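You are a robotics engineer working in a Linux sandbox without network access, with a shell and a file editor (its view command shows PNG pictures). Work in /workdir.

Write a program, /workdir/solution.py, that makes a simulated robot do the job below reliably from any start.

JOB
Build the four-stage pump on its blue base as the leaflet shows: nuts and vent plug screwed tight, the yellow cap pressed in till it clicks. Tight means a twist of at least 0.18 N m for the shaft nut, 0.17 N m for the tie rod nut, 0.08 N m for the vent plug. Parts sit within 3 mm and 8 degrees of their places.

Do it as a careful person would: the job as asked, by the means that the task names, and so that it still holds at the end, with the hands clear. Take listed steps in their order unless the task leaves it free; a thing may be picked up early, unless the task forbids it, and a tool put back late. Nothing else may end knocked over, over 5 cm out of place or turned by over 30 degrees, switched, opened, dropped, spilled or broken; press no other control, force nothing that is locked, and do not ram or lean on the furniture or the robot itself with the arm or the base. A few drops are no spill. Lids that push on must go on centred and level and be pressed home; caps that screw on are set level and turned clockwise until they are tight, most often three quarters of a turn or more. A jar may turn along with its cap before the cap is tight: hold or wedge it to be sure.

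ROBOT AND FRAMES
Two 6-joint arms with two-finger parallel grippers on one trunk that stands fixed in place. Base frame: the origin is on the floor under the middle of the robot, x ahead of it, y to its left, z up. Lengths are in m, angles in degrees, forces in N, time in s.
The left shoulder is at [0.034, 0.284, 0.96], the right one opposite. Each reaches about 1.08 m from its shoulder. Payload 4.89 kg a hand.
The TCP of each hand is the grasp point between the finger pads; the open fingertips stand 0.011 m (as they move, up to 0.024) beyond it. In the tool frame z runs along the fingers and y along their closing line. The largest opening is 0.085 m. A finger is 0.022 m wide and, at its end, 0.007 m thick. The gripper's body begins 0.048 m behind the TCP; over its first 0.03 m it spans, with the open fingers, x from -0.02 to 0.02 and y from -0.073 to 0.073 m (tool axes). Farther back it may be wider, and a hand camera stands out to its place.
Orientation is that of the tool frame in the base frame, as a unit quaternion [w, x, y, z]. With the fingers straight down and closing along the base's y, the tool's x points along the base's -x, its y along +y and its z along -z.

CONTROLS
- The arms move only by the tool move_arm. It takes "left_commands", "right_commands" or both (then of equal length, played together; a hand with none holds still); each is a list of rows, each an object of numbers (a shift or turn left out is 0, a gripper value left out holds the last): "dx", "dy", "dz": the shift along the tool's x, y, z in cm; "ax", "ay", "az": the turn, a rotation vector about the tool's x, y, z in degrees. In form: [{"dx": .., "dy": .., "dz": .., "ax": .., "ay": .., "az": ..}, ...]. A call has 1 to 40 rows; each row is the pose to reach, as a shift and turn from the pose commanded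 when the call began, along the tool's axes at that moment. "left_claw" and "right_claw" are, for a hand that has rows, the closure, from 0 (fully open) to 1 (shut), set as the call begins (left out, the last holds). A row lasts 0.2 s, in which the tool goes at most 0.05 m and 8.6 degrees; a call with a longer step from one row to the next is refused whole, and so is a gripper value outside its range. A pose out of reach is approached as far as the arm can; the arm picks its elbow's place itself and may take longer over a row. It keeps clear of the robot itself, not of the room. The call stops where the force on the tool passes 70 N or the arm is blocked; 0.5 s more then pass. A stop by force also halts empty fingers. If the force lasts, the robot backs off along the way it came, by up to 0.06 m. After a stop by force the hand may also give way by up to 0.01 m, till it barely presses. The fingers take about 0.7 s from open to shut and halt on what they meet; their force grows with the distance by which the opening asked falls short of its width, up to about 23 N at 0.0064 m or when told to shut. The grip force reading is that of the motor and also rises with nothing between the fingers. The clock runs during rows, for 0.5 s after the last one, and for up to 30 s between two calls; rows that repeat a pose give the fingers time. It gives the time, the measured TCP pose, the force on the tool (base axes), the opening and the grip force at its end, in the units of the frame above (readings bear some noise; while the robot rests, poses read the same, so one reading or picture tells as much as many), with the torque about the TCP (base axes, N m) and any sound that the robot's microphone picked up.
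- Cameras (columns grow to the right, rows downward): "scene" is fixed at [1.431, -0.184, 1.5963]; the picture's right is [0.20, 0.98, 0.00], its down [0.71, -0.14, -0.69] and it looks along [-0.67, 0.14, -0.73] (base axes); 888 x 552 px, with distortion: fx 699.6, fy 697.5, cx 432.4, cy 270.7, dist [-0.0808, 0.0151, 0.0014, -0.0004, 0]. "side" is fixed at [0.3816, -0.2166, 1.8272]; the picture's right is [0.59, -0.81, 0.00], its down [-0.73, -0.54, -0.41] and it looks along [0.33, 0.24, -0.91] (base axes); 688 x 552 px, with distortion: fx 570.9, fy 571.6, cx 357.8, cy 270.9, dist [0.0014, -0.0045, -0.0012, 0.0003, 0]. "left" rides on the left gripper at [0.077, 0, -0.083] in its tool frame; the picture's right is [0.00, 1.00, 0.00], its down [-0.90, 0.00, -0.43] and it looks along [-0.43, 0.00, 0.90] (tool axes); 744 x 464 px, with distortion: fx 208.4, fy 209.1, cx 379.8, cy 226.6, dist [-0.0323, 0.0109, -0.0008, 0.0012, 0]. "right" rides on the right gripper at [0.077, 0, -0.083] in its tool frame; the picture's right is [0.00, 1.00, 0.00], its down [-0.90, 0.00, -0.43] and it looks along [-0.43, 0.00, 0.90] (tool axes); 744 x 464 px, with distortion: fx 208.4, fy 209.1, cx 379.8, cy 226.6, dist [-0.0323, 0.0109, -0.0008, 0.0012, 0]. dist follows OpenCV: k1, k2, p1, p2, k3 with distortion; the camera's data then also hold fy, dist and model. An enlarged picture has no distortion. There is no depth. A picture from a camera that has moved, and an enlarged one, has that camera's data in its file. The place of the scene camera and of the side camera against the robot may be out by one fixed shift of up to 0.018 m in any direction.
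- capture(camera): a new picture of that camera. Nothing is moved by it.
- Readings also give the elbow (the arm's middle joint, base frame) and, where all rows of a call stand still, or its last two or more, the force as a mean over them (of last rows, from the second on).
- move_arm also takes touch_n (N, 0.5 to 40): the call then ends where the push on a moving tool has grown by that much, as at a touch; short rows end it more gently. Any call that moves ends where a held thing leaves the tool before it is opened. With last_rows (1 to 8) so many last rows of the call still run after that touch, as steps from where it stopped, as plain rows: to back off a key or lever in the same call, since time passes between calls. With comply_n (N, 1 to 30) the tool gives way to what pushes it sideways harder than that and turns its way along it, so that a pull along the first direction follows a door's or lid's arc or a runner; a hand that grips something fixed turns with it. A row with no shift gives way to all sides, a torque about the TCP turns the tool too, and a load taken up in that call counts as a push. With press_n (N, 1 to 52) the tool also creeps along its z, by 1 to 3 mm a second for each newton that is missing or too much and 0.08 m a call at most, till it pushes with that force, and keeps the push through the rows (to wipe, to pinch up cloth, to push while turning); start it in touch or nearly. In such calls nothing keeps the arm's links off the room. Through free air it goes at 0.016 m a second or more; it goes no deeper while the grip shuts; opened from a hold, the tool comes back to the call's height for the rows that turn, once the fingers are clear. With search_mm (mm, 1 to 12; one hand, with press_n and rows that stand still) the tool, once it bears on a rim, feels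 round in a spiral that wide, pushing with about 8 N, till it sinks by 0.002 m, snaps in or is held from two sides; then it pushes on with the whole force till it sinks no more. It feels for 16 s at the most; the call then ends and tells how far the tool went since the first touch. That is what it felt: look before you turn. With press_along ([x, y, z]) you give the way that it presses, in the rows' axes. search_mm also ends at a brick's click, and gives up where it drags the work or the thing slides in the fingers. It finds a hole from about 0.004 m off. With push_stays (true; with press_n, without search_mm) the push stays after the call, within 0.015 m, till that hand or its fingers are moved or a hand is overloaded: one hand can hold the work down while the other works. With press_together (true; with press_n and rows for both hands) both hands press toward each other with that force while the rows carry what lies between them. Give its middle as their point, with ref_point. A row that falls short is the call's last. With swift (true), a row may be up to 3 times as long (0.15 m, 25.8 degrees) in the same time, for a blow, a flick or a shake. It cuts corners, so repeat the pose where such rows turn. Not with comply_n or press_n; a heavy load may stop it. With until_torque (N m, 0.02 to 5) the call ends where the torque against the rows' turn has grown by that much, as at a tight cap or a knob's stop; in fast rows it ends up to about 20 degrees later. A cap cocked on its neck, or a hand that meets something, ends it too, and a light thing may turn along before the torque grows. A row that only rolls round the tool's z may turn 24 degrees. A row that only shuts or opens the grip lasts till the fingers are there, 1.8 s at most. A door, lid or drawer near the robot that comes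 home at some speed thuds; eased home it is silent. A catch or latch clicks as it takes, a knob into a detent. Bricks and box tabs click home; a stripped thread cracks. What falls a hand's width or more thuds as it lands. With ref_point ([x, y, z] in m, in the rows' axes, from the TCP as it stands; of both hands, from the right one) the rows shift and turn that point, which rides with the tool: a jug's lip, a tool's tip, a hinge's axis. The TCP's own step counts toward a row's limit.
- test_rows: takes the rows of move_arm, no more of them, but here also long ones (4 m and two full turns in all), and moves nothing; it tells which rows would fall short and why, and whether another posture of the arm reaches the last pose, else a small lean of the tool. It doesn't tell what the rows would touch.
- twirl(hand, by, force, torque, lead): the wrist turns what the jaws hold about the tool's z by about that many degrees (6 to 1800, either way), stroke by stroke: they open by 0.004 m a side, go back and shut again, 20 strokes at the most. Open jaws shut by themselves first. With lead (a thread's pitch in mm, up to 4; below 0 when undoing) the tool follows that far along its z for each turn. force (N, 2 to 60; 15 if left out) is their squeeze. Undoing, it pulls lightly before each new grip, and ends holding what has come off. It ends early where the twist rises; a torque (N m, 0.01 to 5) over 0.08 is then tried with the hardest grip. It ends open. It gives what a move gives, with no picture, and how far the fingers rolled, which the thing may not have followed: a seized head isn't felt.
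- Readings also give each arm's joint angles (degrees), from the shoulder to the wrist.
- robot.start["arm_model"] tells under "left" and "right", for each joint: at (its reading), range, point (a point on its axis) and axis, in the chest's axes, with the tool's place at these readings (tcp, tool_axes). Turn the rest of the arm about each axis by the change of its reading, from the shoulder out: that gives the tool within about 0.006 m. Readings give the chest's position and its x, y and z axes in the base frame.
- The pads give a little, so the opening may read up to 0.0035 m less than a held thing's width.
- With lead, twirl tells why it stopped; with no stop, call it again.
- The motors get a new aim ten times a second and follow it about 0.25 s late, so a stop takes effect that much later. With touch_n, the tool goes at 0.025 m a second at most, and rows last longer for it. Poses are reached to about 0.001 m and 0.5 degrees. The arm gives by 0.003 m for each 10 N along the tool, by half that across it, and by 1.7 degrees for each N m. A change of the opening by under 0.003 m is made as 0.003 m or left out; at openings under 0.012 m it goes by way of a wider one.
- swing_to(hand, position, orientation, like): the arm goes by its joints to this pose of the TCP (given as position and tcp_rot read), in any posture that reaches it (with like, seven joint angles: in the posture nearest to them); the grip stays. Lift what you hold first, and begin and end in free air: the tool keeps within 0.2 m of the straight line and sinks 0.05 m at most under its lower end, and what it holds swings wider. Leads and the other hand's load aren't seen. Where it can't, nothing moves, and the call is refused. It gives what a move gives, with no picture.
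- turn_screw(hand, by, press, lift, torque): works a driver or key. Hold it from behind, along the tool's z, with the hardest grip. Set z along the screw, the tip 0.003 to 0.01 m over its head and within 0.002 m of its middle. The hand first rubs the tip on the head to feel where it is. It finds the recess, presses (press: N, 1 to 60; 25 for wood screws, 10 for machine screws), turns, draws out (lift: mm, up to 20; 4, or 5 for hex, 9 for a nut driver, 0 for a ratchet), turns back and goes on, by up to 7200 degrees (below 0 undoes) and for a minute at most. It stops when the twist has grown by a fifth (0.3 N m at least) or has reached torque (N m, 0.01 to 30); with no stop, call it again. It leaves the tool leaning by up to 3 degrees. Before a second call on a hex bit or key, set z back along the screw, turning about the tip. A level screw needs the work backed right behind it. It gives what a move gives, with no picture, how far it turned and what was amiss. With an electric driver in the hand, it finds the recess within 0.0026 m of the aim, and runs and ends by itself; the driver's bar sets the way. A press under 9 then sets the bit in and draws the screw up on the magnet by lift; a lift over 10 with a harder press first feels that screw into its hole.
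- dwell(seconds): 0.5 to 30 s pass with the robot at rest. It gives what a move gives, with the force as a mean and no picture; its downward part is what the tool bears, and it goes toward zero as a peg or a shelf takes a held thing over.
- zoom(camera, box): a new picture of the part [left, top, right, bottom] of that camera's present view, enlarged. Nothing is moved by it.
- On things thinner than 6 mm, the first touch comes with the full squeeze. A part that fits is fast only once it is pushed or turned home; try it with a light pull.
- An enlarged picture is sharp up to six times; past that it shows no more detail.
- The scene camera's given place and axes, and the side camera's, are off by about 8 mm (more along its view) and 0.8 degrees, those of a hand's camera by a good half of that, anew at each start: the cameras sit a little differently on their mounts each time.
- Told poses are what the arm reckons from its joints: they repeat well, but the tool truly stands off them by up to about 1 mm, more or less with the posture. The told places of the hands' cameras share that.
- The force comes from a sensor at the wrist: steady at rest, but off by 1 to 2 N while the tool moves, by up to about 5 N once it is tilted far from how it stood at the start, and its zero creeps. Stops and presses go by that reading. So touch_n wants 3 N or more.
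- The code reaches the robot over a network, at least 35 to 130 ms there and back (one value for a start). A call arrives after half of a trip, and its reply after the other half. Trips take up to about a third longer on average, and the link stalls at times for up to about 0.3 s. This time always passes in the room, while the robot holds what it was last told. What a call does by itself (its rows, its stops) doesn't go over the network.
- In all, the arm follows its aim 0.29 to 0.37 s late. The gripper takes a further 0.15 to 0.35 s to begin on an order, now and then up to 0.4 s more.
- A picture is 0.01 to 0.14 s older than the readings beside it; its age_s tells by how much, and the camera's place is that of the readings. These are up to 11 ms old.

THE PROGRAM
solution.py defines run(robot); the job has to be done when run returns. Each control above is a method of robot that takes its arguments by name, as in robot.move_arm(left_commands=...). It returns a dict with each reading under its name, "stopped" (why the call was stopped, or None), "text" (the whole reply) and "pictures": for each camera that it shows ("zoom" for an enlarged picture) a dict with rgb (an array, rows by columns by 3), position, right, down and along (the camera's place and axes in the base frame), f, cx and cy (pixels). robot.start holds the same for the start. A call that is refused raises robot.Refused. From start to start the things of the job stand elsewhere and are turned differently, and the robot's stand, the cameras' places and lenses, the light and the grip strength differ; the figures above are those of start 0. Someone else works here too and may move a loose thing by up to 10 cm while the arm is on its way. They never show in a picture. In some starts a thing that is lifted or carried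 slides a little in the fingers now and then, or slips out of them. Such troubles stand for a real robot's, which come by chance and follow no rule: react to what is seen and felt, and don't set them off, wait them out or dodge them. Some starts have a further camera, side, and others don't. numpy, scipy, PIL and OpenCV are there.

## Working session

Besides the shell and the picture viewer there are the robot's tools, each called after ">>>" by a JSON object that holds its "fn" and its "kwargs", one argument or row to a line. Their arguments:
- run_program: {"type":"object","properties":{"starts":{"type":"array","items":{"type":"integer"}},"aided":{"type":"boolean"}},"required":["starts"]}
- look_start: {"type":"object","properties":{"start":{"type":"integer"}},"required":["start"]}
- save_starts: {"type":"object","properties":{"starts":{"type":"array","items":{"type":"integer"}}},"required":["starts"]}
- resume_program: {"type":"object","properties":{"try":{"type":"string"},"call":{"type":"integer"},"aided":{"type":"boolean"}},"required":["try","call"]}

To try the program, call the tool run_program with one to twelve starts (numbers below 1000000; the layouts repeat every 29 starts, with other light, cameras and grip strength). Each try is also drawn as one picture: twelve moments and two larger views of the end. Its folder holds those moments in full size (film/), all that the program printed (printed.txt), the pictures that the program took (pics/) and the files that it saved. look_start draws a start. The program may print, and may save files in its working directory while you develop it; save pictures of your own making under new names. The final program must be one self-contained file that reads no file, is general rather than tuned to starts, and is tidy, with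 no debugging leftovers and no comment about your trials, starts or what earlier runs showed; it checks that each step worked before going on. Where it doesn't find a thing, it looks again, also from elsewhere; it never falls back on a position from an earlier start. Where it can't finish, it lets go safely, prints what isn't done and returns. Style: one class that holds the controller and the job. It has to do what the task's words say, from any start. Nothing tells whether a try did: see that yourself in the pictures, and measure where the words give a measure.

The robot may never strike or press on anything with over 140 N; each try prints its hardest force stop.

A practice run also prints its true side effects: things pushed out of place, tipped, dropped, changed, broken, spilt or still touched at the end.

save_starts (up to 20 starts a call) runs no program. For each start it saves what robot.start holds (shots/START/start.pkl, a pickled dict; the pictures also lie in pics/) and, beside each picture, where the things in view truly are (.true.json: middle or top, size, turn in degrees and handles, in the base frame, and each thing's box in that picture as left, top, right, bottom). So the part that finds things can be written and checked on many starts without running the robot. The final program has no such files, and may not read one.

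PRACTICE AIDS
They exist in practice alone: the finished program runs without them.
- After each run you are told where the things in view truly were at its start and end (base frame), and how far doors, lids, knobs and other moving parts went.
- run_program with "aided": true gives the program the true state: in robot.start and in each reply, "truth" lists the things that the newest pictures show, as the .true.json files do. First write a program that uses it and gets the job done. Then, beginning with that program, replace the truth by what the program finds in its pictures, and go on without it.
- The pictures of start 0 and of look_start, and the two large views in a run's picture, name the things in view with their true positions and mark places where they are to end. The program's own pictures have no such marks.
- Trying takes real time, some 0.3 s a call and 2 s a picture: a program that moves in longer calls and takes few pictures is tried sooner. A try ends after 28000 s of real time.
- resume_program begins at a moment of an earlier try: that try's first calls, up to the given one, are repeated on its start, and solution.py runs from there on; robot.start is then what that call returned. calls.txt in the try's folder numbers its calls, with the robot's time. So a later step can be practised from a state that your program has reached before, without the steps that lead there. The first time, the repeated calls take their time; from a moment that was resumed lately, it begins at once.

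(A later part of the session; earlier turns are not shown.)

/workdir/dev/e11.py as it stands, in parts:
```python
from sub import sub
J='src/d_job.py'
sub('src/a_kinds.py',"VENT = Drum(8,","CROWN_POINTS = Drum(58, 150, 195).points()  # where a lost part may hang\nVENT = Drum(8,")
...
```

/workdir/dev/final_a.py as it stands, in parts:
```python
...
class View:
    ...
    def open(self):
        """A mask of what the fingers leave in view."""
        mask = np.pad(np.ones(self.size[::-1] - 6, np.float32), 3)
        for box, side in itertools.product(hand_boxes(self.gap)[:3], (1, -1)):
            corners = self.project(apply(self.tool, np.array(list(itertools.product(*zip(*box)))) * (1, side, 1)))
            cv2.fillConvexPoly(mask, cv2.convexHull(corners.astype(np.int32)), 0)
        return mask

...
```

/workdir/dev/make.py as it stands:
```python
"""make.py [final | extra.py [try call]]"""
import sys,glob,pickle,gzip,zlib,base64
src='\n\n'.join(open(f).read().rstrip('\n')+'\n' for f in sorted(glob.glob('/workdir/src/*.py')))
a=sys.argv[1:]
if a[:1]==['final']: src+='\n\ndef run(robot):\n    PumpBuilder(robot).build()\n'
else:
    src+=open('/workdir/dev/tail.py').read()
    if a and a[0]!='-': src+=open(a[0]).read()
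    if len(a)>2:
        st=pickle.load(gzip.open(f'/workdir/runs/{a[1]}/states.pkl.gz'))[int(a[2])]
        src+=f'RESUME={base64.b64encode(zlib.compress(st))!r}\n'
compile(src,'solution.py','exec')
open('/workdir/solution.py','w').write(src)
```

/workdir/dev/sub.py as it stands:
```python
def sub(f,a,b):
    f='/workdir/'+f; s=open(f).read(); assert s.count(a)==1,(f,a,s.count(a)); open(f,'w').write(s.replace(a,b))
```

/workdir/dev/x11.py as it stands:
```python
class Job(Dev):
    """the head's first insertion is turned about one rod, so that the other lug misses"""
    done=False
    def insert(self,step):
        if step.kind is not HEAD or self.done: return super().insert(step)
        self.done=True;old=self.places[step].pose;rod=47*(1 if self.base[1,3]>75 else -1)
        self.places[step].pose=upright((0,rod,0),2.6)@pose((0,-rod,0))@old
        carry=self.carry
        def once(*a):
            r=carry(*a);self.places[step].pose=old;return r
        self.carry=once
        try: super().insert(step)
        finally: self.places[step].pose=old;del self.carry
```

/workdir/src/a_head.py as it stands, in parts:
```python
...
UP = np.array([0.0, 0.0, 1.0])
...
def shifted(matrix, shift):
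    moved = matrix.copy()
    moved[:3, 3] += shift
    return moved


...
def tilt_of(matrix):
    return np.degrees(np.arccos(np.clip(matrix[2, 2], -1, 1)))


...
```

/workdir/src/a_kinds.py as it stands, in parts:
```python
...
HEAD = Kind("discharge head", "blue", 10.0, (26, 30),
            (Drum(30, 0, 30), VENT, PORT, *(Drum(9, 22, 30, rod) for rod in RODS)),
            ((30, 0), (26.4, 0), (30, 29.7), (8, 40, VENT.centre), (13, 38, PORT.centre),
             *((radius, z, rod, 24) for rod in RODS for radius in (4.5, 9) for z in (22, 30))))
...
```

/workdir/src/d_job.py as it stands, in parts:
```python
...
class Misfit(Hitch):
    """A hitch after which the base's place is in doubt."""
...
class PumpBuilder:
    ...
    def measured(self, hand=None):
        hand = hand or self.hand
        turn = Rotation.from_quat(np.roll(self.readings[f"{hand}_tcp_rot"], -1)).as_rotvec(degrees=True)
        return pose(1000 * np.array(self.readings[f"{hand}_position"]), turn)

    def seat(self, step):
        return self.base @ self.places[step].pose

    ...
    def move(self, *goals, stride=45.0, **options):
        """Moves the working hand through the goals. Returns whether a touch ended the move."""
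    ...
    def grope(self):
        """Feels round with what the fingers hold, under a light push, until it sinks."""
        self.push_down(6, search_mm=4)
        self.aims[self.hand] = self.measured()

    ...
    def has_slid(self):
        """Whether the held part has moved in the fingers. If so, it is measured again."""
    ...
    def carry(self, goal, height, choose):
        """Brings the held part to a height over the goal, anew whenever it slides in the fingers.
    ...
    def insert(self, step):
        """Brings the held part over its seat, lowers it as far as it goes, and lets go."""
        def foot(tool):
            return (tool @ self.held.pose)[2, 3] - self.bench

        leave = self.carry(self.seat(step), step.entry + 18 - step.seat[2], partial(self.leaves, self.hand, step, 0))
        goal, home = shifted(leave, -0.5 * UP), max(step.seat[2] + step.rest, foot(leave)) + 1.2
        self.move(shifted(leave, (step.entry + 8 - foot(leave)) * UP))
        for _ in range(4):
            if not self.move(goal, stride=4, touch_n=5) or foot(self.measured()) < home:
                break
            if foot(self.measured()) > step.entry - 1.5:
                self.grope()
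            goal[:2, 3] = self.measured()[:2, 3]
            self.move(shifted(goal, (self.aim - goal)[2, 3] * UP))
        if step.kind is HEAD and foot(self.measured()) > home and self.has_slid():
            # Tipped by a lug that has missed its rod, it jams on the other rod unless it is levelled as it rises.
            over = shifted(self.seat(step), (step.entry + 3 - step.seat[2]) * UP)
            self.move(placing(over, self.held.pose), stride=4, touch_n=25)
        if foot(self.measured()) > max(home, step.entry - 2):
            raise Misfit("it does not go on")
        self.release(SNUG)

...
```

View /tmp/m.png

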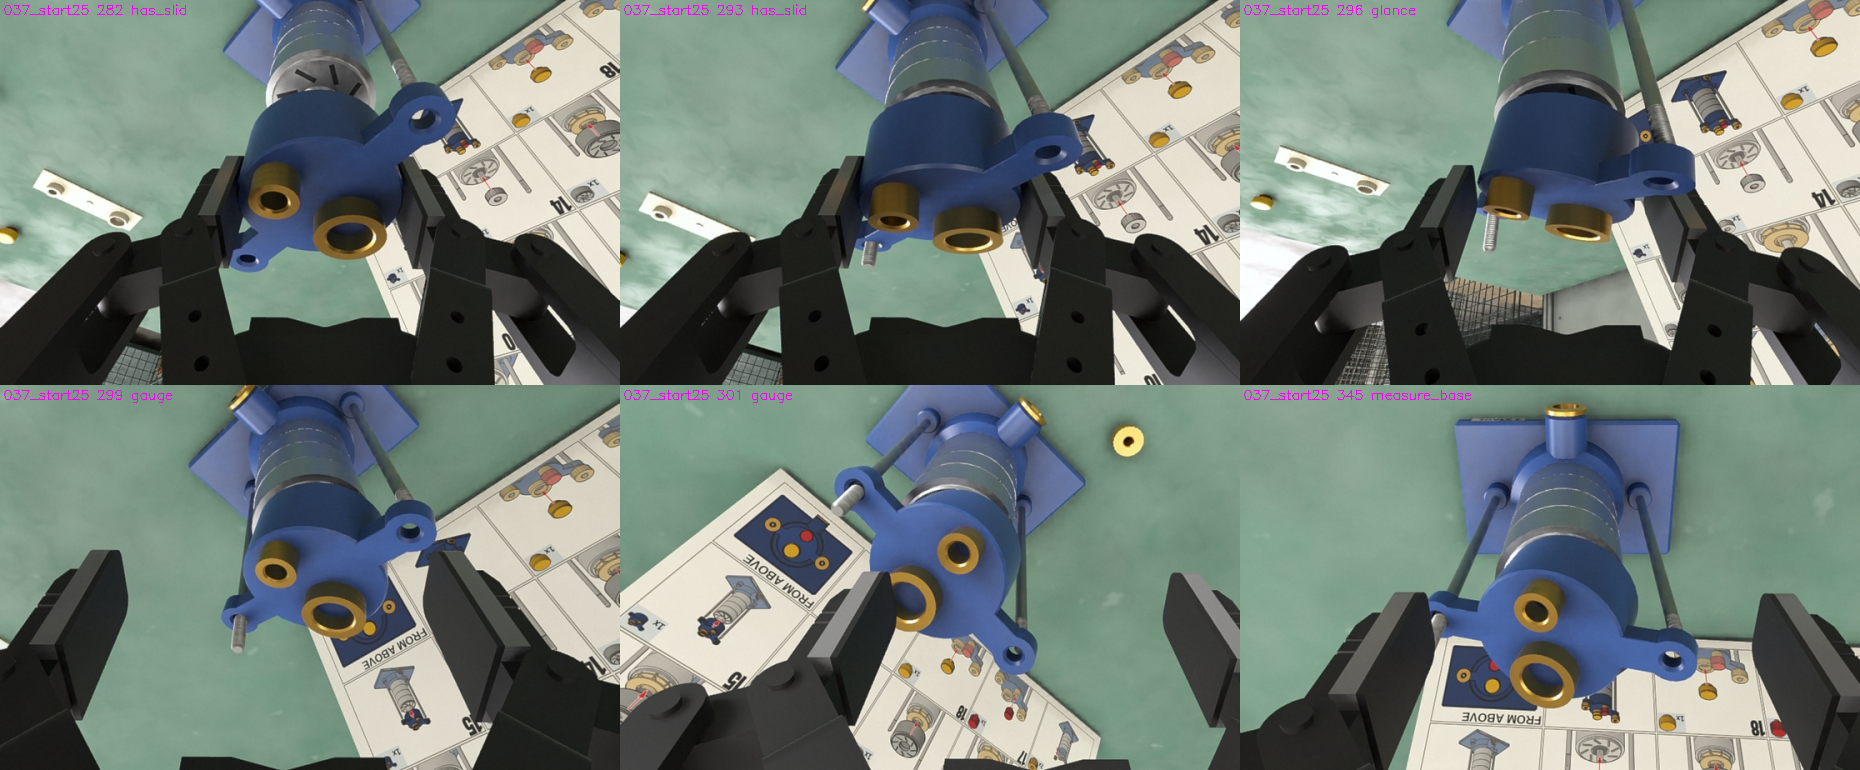

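```bash
cd /workdir/dev && cat > e12.py <<'EOF'
from sub import sub
s=open('/workdir/src/d_job.py').read()
a=s.index('        leave = self.carry(self.seat(step), step.entry + 18')
b=s.index('        if foot(self.measured()) > max(home, step.entry - 2):')
sub('src/d_job.py', s[a:b], '''        def lower(height):
            for _ in range(4):
                touched = self.move(shifted(leave, (height - foot(leave)) * UP), stride=4, touch_n=5)
                if not touched or foot(self.measured()) < max(home, height + 1):
                    break
                if foot(self.measured()) > step.entry - 1.5 and step.kind is not HEAD:
                    self.grope()
                leave[:2, 3] = self.measured()[:2, 3]
                self.move(shifted(leave, (self.aim - leave)[2, 3] * UP))

        leave = self.carry(self.seat(step), step.entry + 18 - step.seat[2], partial(self.leaves, self.hand, step, 0))
        end, home = foot(leave) - 0.5, max(step.seat[2] + step.rest, foot(leave)) + 1.2
        self.move(shifted(leave, (step.entry + 8 - foot(leave)) * UP))
        if step.kind is HEAD:  # a lug that misses its rod tips the head, which would jam further down
            lower(step.entry - 5)
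            if self.has_slid() and tilt_of(self.aim @ self.held.pose) > 2.5:
                raise Misfit("a lug has missed its rod")
        lower(end)
''')
EOF
python3 e12.py && cd .. && grep -n "def shifted" -A5 src/a_head.py && python3 dev/make.py dev/x11.py 037_start25 273
```

```text
41:def shifted(matrix, shift):
42-    moved = matrix.copy()
43-    moved[:3, 3] += shift
44-    return moved
45-
46-
```

>>> {"fn": "resume_program", "kwargs": {
  "try": "037_start25",
  "call": 273
}}

```text
start 25: the program ran to its end; ended at 1171 s after 274 calls; force stops 0; side effects: none; picture: runs/038_start25/film.png
truly, at the start (base frame, m): stage impeller middle [0.72, 0.219, 0.745], turned 9.0 degrees; stage sleeve middle [0.851, 0.216, 0.745], turned -125.0 degrees; stage chamber middle [0.823, -0.151, 0.752], turned -118.0 degrees; stage impeller middle [0.915, 0.15, 0.745], turned -151.0 degrees; stage sleeve middle [0.799, 0.019, 0.745], turned 35.0 degrees; stage chamber middle [0.708, -0.369, 0.752], turned -81.0 degrees; stage impeller middle [0.729, 0.086, 0.745], turned -150.0 degrees; stage sleeve middle [0.803, 0.336, 0.745], turned -156.0 degrees; stage chamber middle [0.955, -0.316, 0.752], turned -126.0 degrees; stage impeller middle [0.82, 0.159, 0.745], turned -6.0 degrees; stage sleeve middle [0.81, 0.263, 0.745], turned -151.0 degrees; stage chamber middle [0.768, -0.271, 0.752], turned -127.0 degrees; discharge head middle [0.704, -0.146, 0.76], turned -126.0 degrees; shaft nut middle [0.726, 0.381, 0.747], turned -36.0 degrees; tie rod nut middle [0.745, 0.025, 0.747], turned 171.0 degrees; tie rod nut middle [0.794, 0.067, 0.747], turned 122.0 degrees
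truly, at the end (base frame, m): stage impeller middle [0.885, 0.0, 0.809], turned -50.0 degrees; stage sleeve middle [0.885, 0.0, 0.798], turned 178.0 degrees; stage chamber middle [0.885, 0.0, 0.79], turned -167.0 degrees; stage impeller middle [0.885, 0.0, 0.787], turned 157.0 degrees; stage sleeve middle [0.885, 0.0, 0.842], turned 94.0 degrees; stage chamber middle [0.885, 0.0, 0.812], turned -24.0 degrees; stage impeller middle [0.885, 0.0, 0.831], turned -101.0 degrees; stage sleeve middle [0.884, 0.0, 0.82], turned 146.0 degrees; stage chamber middle [0.885, 0.0, 0.834], turned -56.0 degrees; stage impeller middle [0.884, 0.0, 0.853], turned -48.0 degrees; stage sleeve middle [0.884, 0.0, 0.864], turned 157.0 degrees; stage chamber middle [0.886, 0.0, 0.856], turned -67.0 degrees; discharge head middle [0.885, 0.0, 0.886], turned -90.0 degrees; shaft nut middle [0.885, 0.0, 0.877], turned -81.0 degrees; tie rod nut middle [0.885, -0.047, 0.903], turned 127.0 degrees; tie rod nut middle [0.885, 0.047, 0.903], turned 129.0 degrees
discharge head: a lug has missed its rod
cap: it does not go on
fitted 18 calls 547 t 1171.3 cpu 14
```

```bash
cd /workdir && awk '/STEP 14/{exit} 1' runs/038_start25/log.txt | cut -c1-170 | head -50; awk '/STEP 17/{c=1} c' runs/038_start25/log.txt | cut -c1-200
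```

```text
STEP 13 discharge head at call 273 
PLAN left discharge head [ 703.72 -145.69  740.      0.      0.    -36.02] 0.80 take [-86.02  10.  ] goal False 
  274 t613.3 pick l 16  [704.3, -147.3, 821.0, -85.6, 10.1] F[0.8, 1.0, -0.6] T-0.01 gap 33.9 @762
  275 t615.1 pick l 1 claw=0.13 [704.4, -147.2, 820.6, -85.6, 10.1] F[0.5, 0.7, -0.6] T0.01 gap 74.1 @763
  276 pick zoom @764
  277 t616.6 pick l 1  [705.3, -145.9, 815.6, -85.6, 10.1] F[0.3, 0.9, -0.9] T0.01 gap 74.1 @765
  278 t619.2 pick l 1 touch_n=8 [704.4, -145.0, 770.4, -86.1, 10.1] F[0.4, 1.1, -1.0] T0.0 gap 74.1 @767
  279 t621.3 close_on l 1 claw=1.0 [704.4, -145.0, 770.4, -86.1, 10.1] F[-0.9, 1.5, 0.0] T0.04 gap 59.7 @769
  280 pick zoom @770
  281 t626.6 carry l 21  [883.6, -0.0, 940.6, -47.1, 9.5] F[-0.1, 1.1, -3.7] T-0.01 gap 59.7 @777
  282 has_slid zoom @777
  283 t628.2 insert l 1  [883.1, -0.6, 930.3, -47.0, 10.2] F[0.5, 0.5, -4.1] T0.0 gap 59.7 @779
  284 t630.0 lower l 4 touch_n=5 [882.6, 0.5, 920.1, -47.1, 10.1] F[-2.5, 1.5, -4.2] T-0.1 gap 59.7 stopped in row 4 (left hand): the force on the tool changed by as much
  285 t630.9 lower l 1  [882.7, 0.4, 921.5, -46.9, 9.9] F[-1.5, 1.9, -4.5] T-0.08 gap 59.7 @790
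  286 t631.9 lower l 1 touch_n=5 [882.5, 0.6, 919.6, -47.1, 9.9] F[-0.9, 1.8, -0.2] T-0.1 gap 59.7 @795
  287 has_slid zoom @796
SLID discharge head call 287 [ 1.22 -0.03 -0.4 ] [ 0.03  4.83 -0.11] 0.82 
HITCH 13 discharge head call 287 Misfit a lug has missed its rod 
  288 t637.6 put_aside l 16  [739.8, -84.8, 819.4, -0.1, 14.7] F[0.4, 0.5, -3.1] T0.01 gap 59.7 @814
  289 t640.6 set_down l 2 touch_n=5 [739.3, -84.7, 771.1, -0.1, 14.7] F[0.1, 1.0, -2.3] T-0.01 gap 59.7 stopped in row 2 (left hand): the force on the tool changed by as 
  290 t642.0 release l 1 claw=0.13 [739.3, -84.7, 771.1, -0.1, 14.7] F[0.2, 0.7, 0.5] T-0.01 gap 74.4 @819
  291 t646.2 measure_base l 17  [843.2, 14.9, 963.2, -69.6, 0.0] F[0.0, 0.3, -0.1] T0.03 gap 74.4 @822
  292 t647.6 measure_base l 1 claw=0.0 [843.1, 14.8, 963.0, -69.6, 0.0] F[-0.1, 0.3, -0.1] T0.02 gap 85.2 @823
  293 measure_base zoom @823
  294 t651.3 measure_base l 14  [844.4, 14.0, 962.7, -0.1, 0.2] F[0.0, 0.8, -0.2] T0.02 gap 85.2 @826
  295 measure_base zoom @827
  296 t655.0 measure_base l 14  [843.9, 14.1, 962.0, 70.0, -0.1] F[0.2, 0.8, 0.2] T0.02 gap 85.2 @829
  297 measure_base zoom @830
BASE call 297 left [885.04   0.46 740.37   0.     0.     0.17] 
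STEP 13 discharge head at call 297 
PLAN left discharge head [740.16 -84.68 740.37   0.     0.    49.86] 0.82 take [-0.14 10.  ] goal False 
  298 t659.1 pick l 15  [741.0, -84.5, 821.7, -0.2, 10.0] F[-0.1, 0.4, 0.1] T0.02 gap 85.2 @832
  299 t660.5 pick l 1 claw=0.13 [740.9, -84.4, 821.7, -0.3, 10.0] F[0.3, 0.4, 0.2] T0.03 gap 74.4 @833
  300 pick zoom @834
  301 t662.1 pick l 1  [739.8, -84.9, 815.0, 0.2, 10.0] F[0.8, 0.3, 0.1] T0.03 gap 74.4 @835
  302 t664.7 pick l 1 touch_n=8 [739.8, -84.6, 771.2, 0.2, 10.0] F[-0.2, 0.5, 0.3] T0.01 gap 74.4 @837
  303 t666.9 close_on l 1 claw=1.0 [740.5, -84.1, 770.9, 0.2, 9.9] F[-1.0, -0.4, 0.5] T0.04 gap 59.7 @839
  304 pick zoom @840
  305 t672.3 carry l 21  [884.2, 1.2, 941.3, -49.6, 10.0] F[0.1, 0.8, -3.9] T0.02 gap 59.7 @847
  306 has_slid zoom @848
  307 t673.8 insert l 1  [884.5, 0.9, 930.6, -49.6, 10.0] F[0.2, 0.5, -3.3] T0.0 gap 59.7 @850
  308 t675.4 lower l 4 touch_n=5 [885.0, 0.7, 918.9, -49.6, 10.0] F[0.0, 1.0, -3.8] T-0.01 gap 59.7 @853
  309 has_slid zoom @854
  310 t677.9 lower l 6 touch_n=5 [884.6, 0.6, 897.1, -50.1, 9.9] F[-0.3, 0.6, -3.1] T0.01 gap 59.7 @863
  311 t679.3 release l 1 claw=0.2 [884.6, 0.6, 897.2, -50.1, 9.9] F[-0.3, 0.9, -0.2] T0.0 gap 68.4 @867
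  312 glance zoom @867
STEP 17 cap at call 492 
  493 t1070.0 measure_port r 7  [848.7, -16.7, 952.0, 0.1, 0.1] F[-0.1, -0.3, -0.4] T0.04 gap 28.5 @1983
  494 t1071.8 measure_port r 1 claw=0.0 [848.7, -16.7, 952.3, 0.2, 0.2] F[-0.1, -0.2, -0.2] T0.03 gap 85.2 @1984
  495 measure_port zoom @1985
PLAN right cap [ 773.3  -493.75  740.      0.      0.      0.  ] 0.74 take [-0. 14.] goal False 
  496 t1077.9 pick r 26  [771.7, -493.9, 824.4, -0.1, 14.0] F[0.0, 0.2, -0.7] T0.03 gap 85.2 @1989
  497 t1079.5 pick r 1 claw=0.55 [771.6, -493.8, 824.4, -0.1, 14.0] F[0.1, 0.1, -0.6] T0.04 gap 38.1 @1990
  498 pick zoom @1991
  499 t1080.7 pick r 1  [772.7, -493.7, 817.2, -0.1, 14.0] F[-0.4, -0.2, -0.2] T0.06 gap 38.1 @1992
  500 t1083.2 pick r 1 touch_n=8 [772.8, -493.5, 773.2, -0.1, 14.0] F[0.2, 0.0, -0.8] T0.04 gap 38.1 @1993
  501 t1084.6 close_on r 1 claw=1.0 [772.9, -493.5, 773.2, -0.1, 14.0] F[-0.2, -0.2, -0.7] T0.04 gap 24.0 @1995
  502 pick zoom @1995
  503 t1093.4 carry r 37  [895.9, -1.0, 956.5, -0.1, 13.8] F[-0.1, -0.2, -0.9] T0.03 gap 24.0 @2003
  504 has_slid zoom @2005
  505 t1094.6 insert r 1  [897.0, -0.6, 946.4, -0.1, 13.9] F[-0.1, 0.0, -0.9] T0.05 gap 24.0 @2006
  506 t1096.3 lower r 4 touch_n=5 [897.4, -0.3, 935.8, -0.1, 14.0] F[0.4, 0.7, 0.5] T0.03 gap 24.0 stopped in row 4 (right hand): the force on the tool changed by as much as was asked; the commanded p
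  507 t1097.3 lower r 1  [897.3, -0.3, 935.9, -0.1, 14.0] F[0.0, 0.5, 0.1] T0.03 gap 24.0 @2016
  508 t1098.6 lower r 2 touch_n=5 [897.6, -0.5, 935.6, -0.2, 14.1] F[1.2, 0.6, 0.7] T0.04 gap 24.0 stopped in row 2 (right hand): the force on the tool changed by as much as was asked; the commanded p
  509 t1099.6 lower r 1  [897.4, -0.5, 935.8, -0.2, 14.1] F[0.1, 0.3, 0.1] T0.05 gap 24.0 @2031
  510 t1100.9 lower r 2 touch_n=5 [897.8, -0.5, 935.4, -0.2, 14.0] F[-0.2, 0.0, 0.0] T0.04 gap 24.0 stopped in row 2 (right hand): the force on the tool changed by as much as was asked; the commanded 
  511 t1101.9 lower r 1  [897.8, -0.5, 935.5, -0.2, 14.0] F[-0.1, 0.2, 0.1] T0.04 gap 24.0 @2046
  512 t1103.2 lower r 2 touch_n=5 [897.9, -0.5, 935.3, -0.2, 14.0] F[0.2, 0.4, -0.3] T0.03 gap 24.0 stopped in row 2 (right hand): the force on the tool changed by as much as was asked; the commanded 
  513 t1104.2 lower r 1  [897.5, -0.4, 935.8, -0.2, 13.9] F[0.1, 0.4, 1.7] T0.02 gap 24.0 @2061
HITCH 17 cap call 513 Misfit it does not go on 
  514 t1109.0 put_aside r 13  [915.3, -164.0, 823.3, 0.3, 13.8] F[-0.5, -0.2, -0.3] T0.05 gap 24.0 @2078
  515 t1111.8 set_down r 2 touch_n=5 [915.0, -164.1, 773.3, 0.3, 13.8] F[-0.9, -0.1, 0.8] T0.03 gap 24.0 @2081
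  516 t1113.1 release r 1 claw=0.55 [914.9, -163.9, 772.1, -0.1, 13.8] F[-0.1, 0.1, -0.7] T0.02 gap 38.4 @2082
  517 t1117.2 measure_base r 16  [840.2, -15.9, 974.1, 70.0, -0.0] F[0.1, -0.3, -0.4] T0.03 gap 38.4 @2085
  518 t1118.8 measure_base r 1 claw=0.0 [840.2, -16.0, 974.1, 70.0, -0.0] F[0.2, -0.3, -0.1] T0.02 gap 84.9 @2087
  519 measure_base zoom @2088
  520 t1122.6 measure_base r 14  [844.6, -13.8, 961.5, -0.1, 0.0] F[0.8, 0.1, -0.6] T0.01 gap 84.9 @2090
  521 measure_base zoom @2091
  522 t1126.3 measure_base r 14  [844.4, -13.6, 961.3, -69.9, -0.1] F[0.4, 0.2, -0.5] T0.02 gap 84.9 @2094
  523 measure_base zoom @2094
BASE call 523 right [884.79  -0.25 739.47   0.     0.    -0.  ] 
STEP 17 cap at call 523 
  524 t1130.2 measure_port r 14  [845.4, -17.7, 963.8, 0.0, 0.1] F[0.2, 0.2, -0.5] T0.0 gap 84.9 @2097
  525 measure_port zoom @2098
PLAN right cap [ 915.87 -164.19  739.47    0.      0.      0.45] 0.97 take [ 0.45 14.  ] goal False 
  526 t1134.1 pick r 15  [915.1, -164.2, 822.7, 0.4, 13.8] F[-0.4, 0.2, -0.3] T0.03 gap 84.9 @2101
  527 t1135.7 pick r 1 claw=0.55 [915.0, -164.2, 822.7, 0.4, 13.8] F[-0.3, 0.1, -0.3] T0.04 gap 37.5 @2102
  528 pick zoom @2103
  529 t1137.0 pick r 1  [915.0, -164.1, 816.6, 0.4, 13.8] F[-0.3, -0.7, -0.8] T0.06 gap 37.5 @2104
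  530 t1139.6 pick r 1 touch_n=8 [914.5, -164.6, 772.5, 0.4, 14.3] F[-0.5, -0.3, -0.3] T0.05 gap 37.5 @2106
  531 t1141.0 close_on r 1 claw=1.0 [914.6, -164.6, 772.4, 0.4, 14.3] F[-0.6, 0.0, -0.3] T0.06 gap 24.0 @2107
  532 pick zoom @2108
  533 t1147.3 carry r 25  [897.4, 0.1, 953.6, 0.3, 14.4] F[-0.2, -0.1, -0.6] T0.04 gap 24.0 @2115
  534 has_slid zoom @2115
  535 t1148.5 insert r 1  [898.0, 0.4, 943.8, -0.2, 14.3] F[-0.3, 0.1, -0.7] T0.02 gap 24.0 @2117
  536 t1150.3 lower r 4 touch_n=5 [898.1, -0.2, 931.4, -0.1, 14.2] F[-0.5, -0.3, -0.1] T0.06 gap 24.0 stopped in row 4 (right hand): the force on the tool changed by as much as was asked; the commande
  537 t1151.7 release r 1 claw=0.62 [898.1, -0.2, 931.4, -0.1, 14.2] F[-0.6, -0.4, -0.6] T0.07 gap 32.4 @2129
  538 glance zoom @2130
  539 t1153.6 press r 5  [897.3, -2.4, 983.1, -0.1, 14.2] F[-0.1, -0.2, -1.0] T0.02 gap 32.4 @2131
  540 t1155.9 press r 1 touch_n=8 [902.6, -0.9, 947.1, -0.2, 13.7] F[-0.3, 0.4, -0.3] T0.03 gap 32.4 @2133
  541 t1157.5 press r 1 claw=1.0 [902.6, -0.8, 947.0, -0.2, 13.8] F[0.0, 0.2, -1.3] T0.05 gap 0.0 @2134
  542 t1159.0 press r 4 touch_n=4 [903.3, -0.4, 939.8, -0.1, 14.1] F[-0.4, 0.2, 0.7] T0.04 gap 0.0 stopped in row 4 (right hand): the force on the tool changed by as much as was asked; the commanded p
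  543 t1160.9 push_down r 6 press_n=25 [903.4, -0.8, 938.3, -0.1, 14.8] F[-0.8, -2.3, 23.3] T0.04 gap 0.0 heard: snap @2153
  544 t1162.1 press r 2  [903.0, 0.8, 951.0, 0.3, 13.4] F[0.0, 0.3, -1.1] T0.0 gap 0.0 @2158
  545 t1163.7 press r 1 claw=0.41 [903.1, 0.5, 951.1, 0.3, 13.4] F[0.4, 0.1, -1.0] T0.02 gap 49.5 @2160
  546 glance zoom @2160
  547 t1171.3 park r 33  [559.1, -519.7, 1021.6, 0.1, -0.1] F[0.0, 0.6, -0.8] T0.03 gap 49.5 @2166
```

View /workdir/runs/038_start25/film.png

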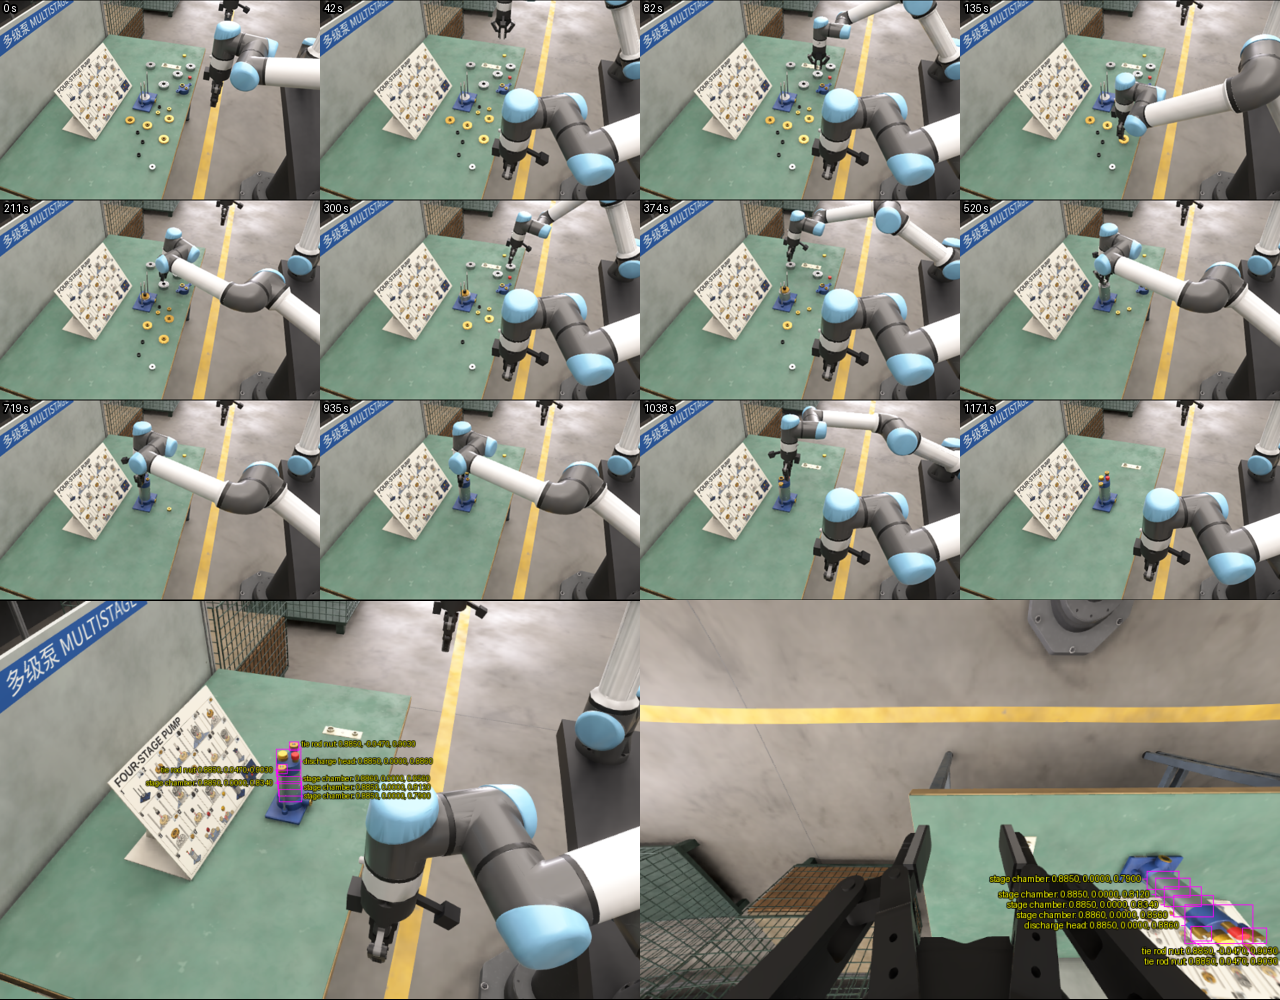

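```bash
cd /workdir/dev && python3 - <<'EOF'
from sub import sub
sub('src/d_job.py', "step.entry - 1.5 and step.kind is not HEAD", "step.entry - 2.5 and step.kind is not HEAD")
EOF
cd .. && python3 dev/make.py final && awk 'length>120{print FILENAME": "FNR": "length}' solution.py; python3 -m pyflakes solution.py 2>&1 | head; wc -l solution.py; cp solution.py dev/final_b.py
```

```text
python3.13: No module named pyflakes
1660 solution.py
```

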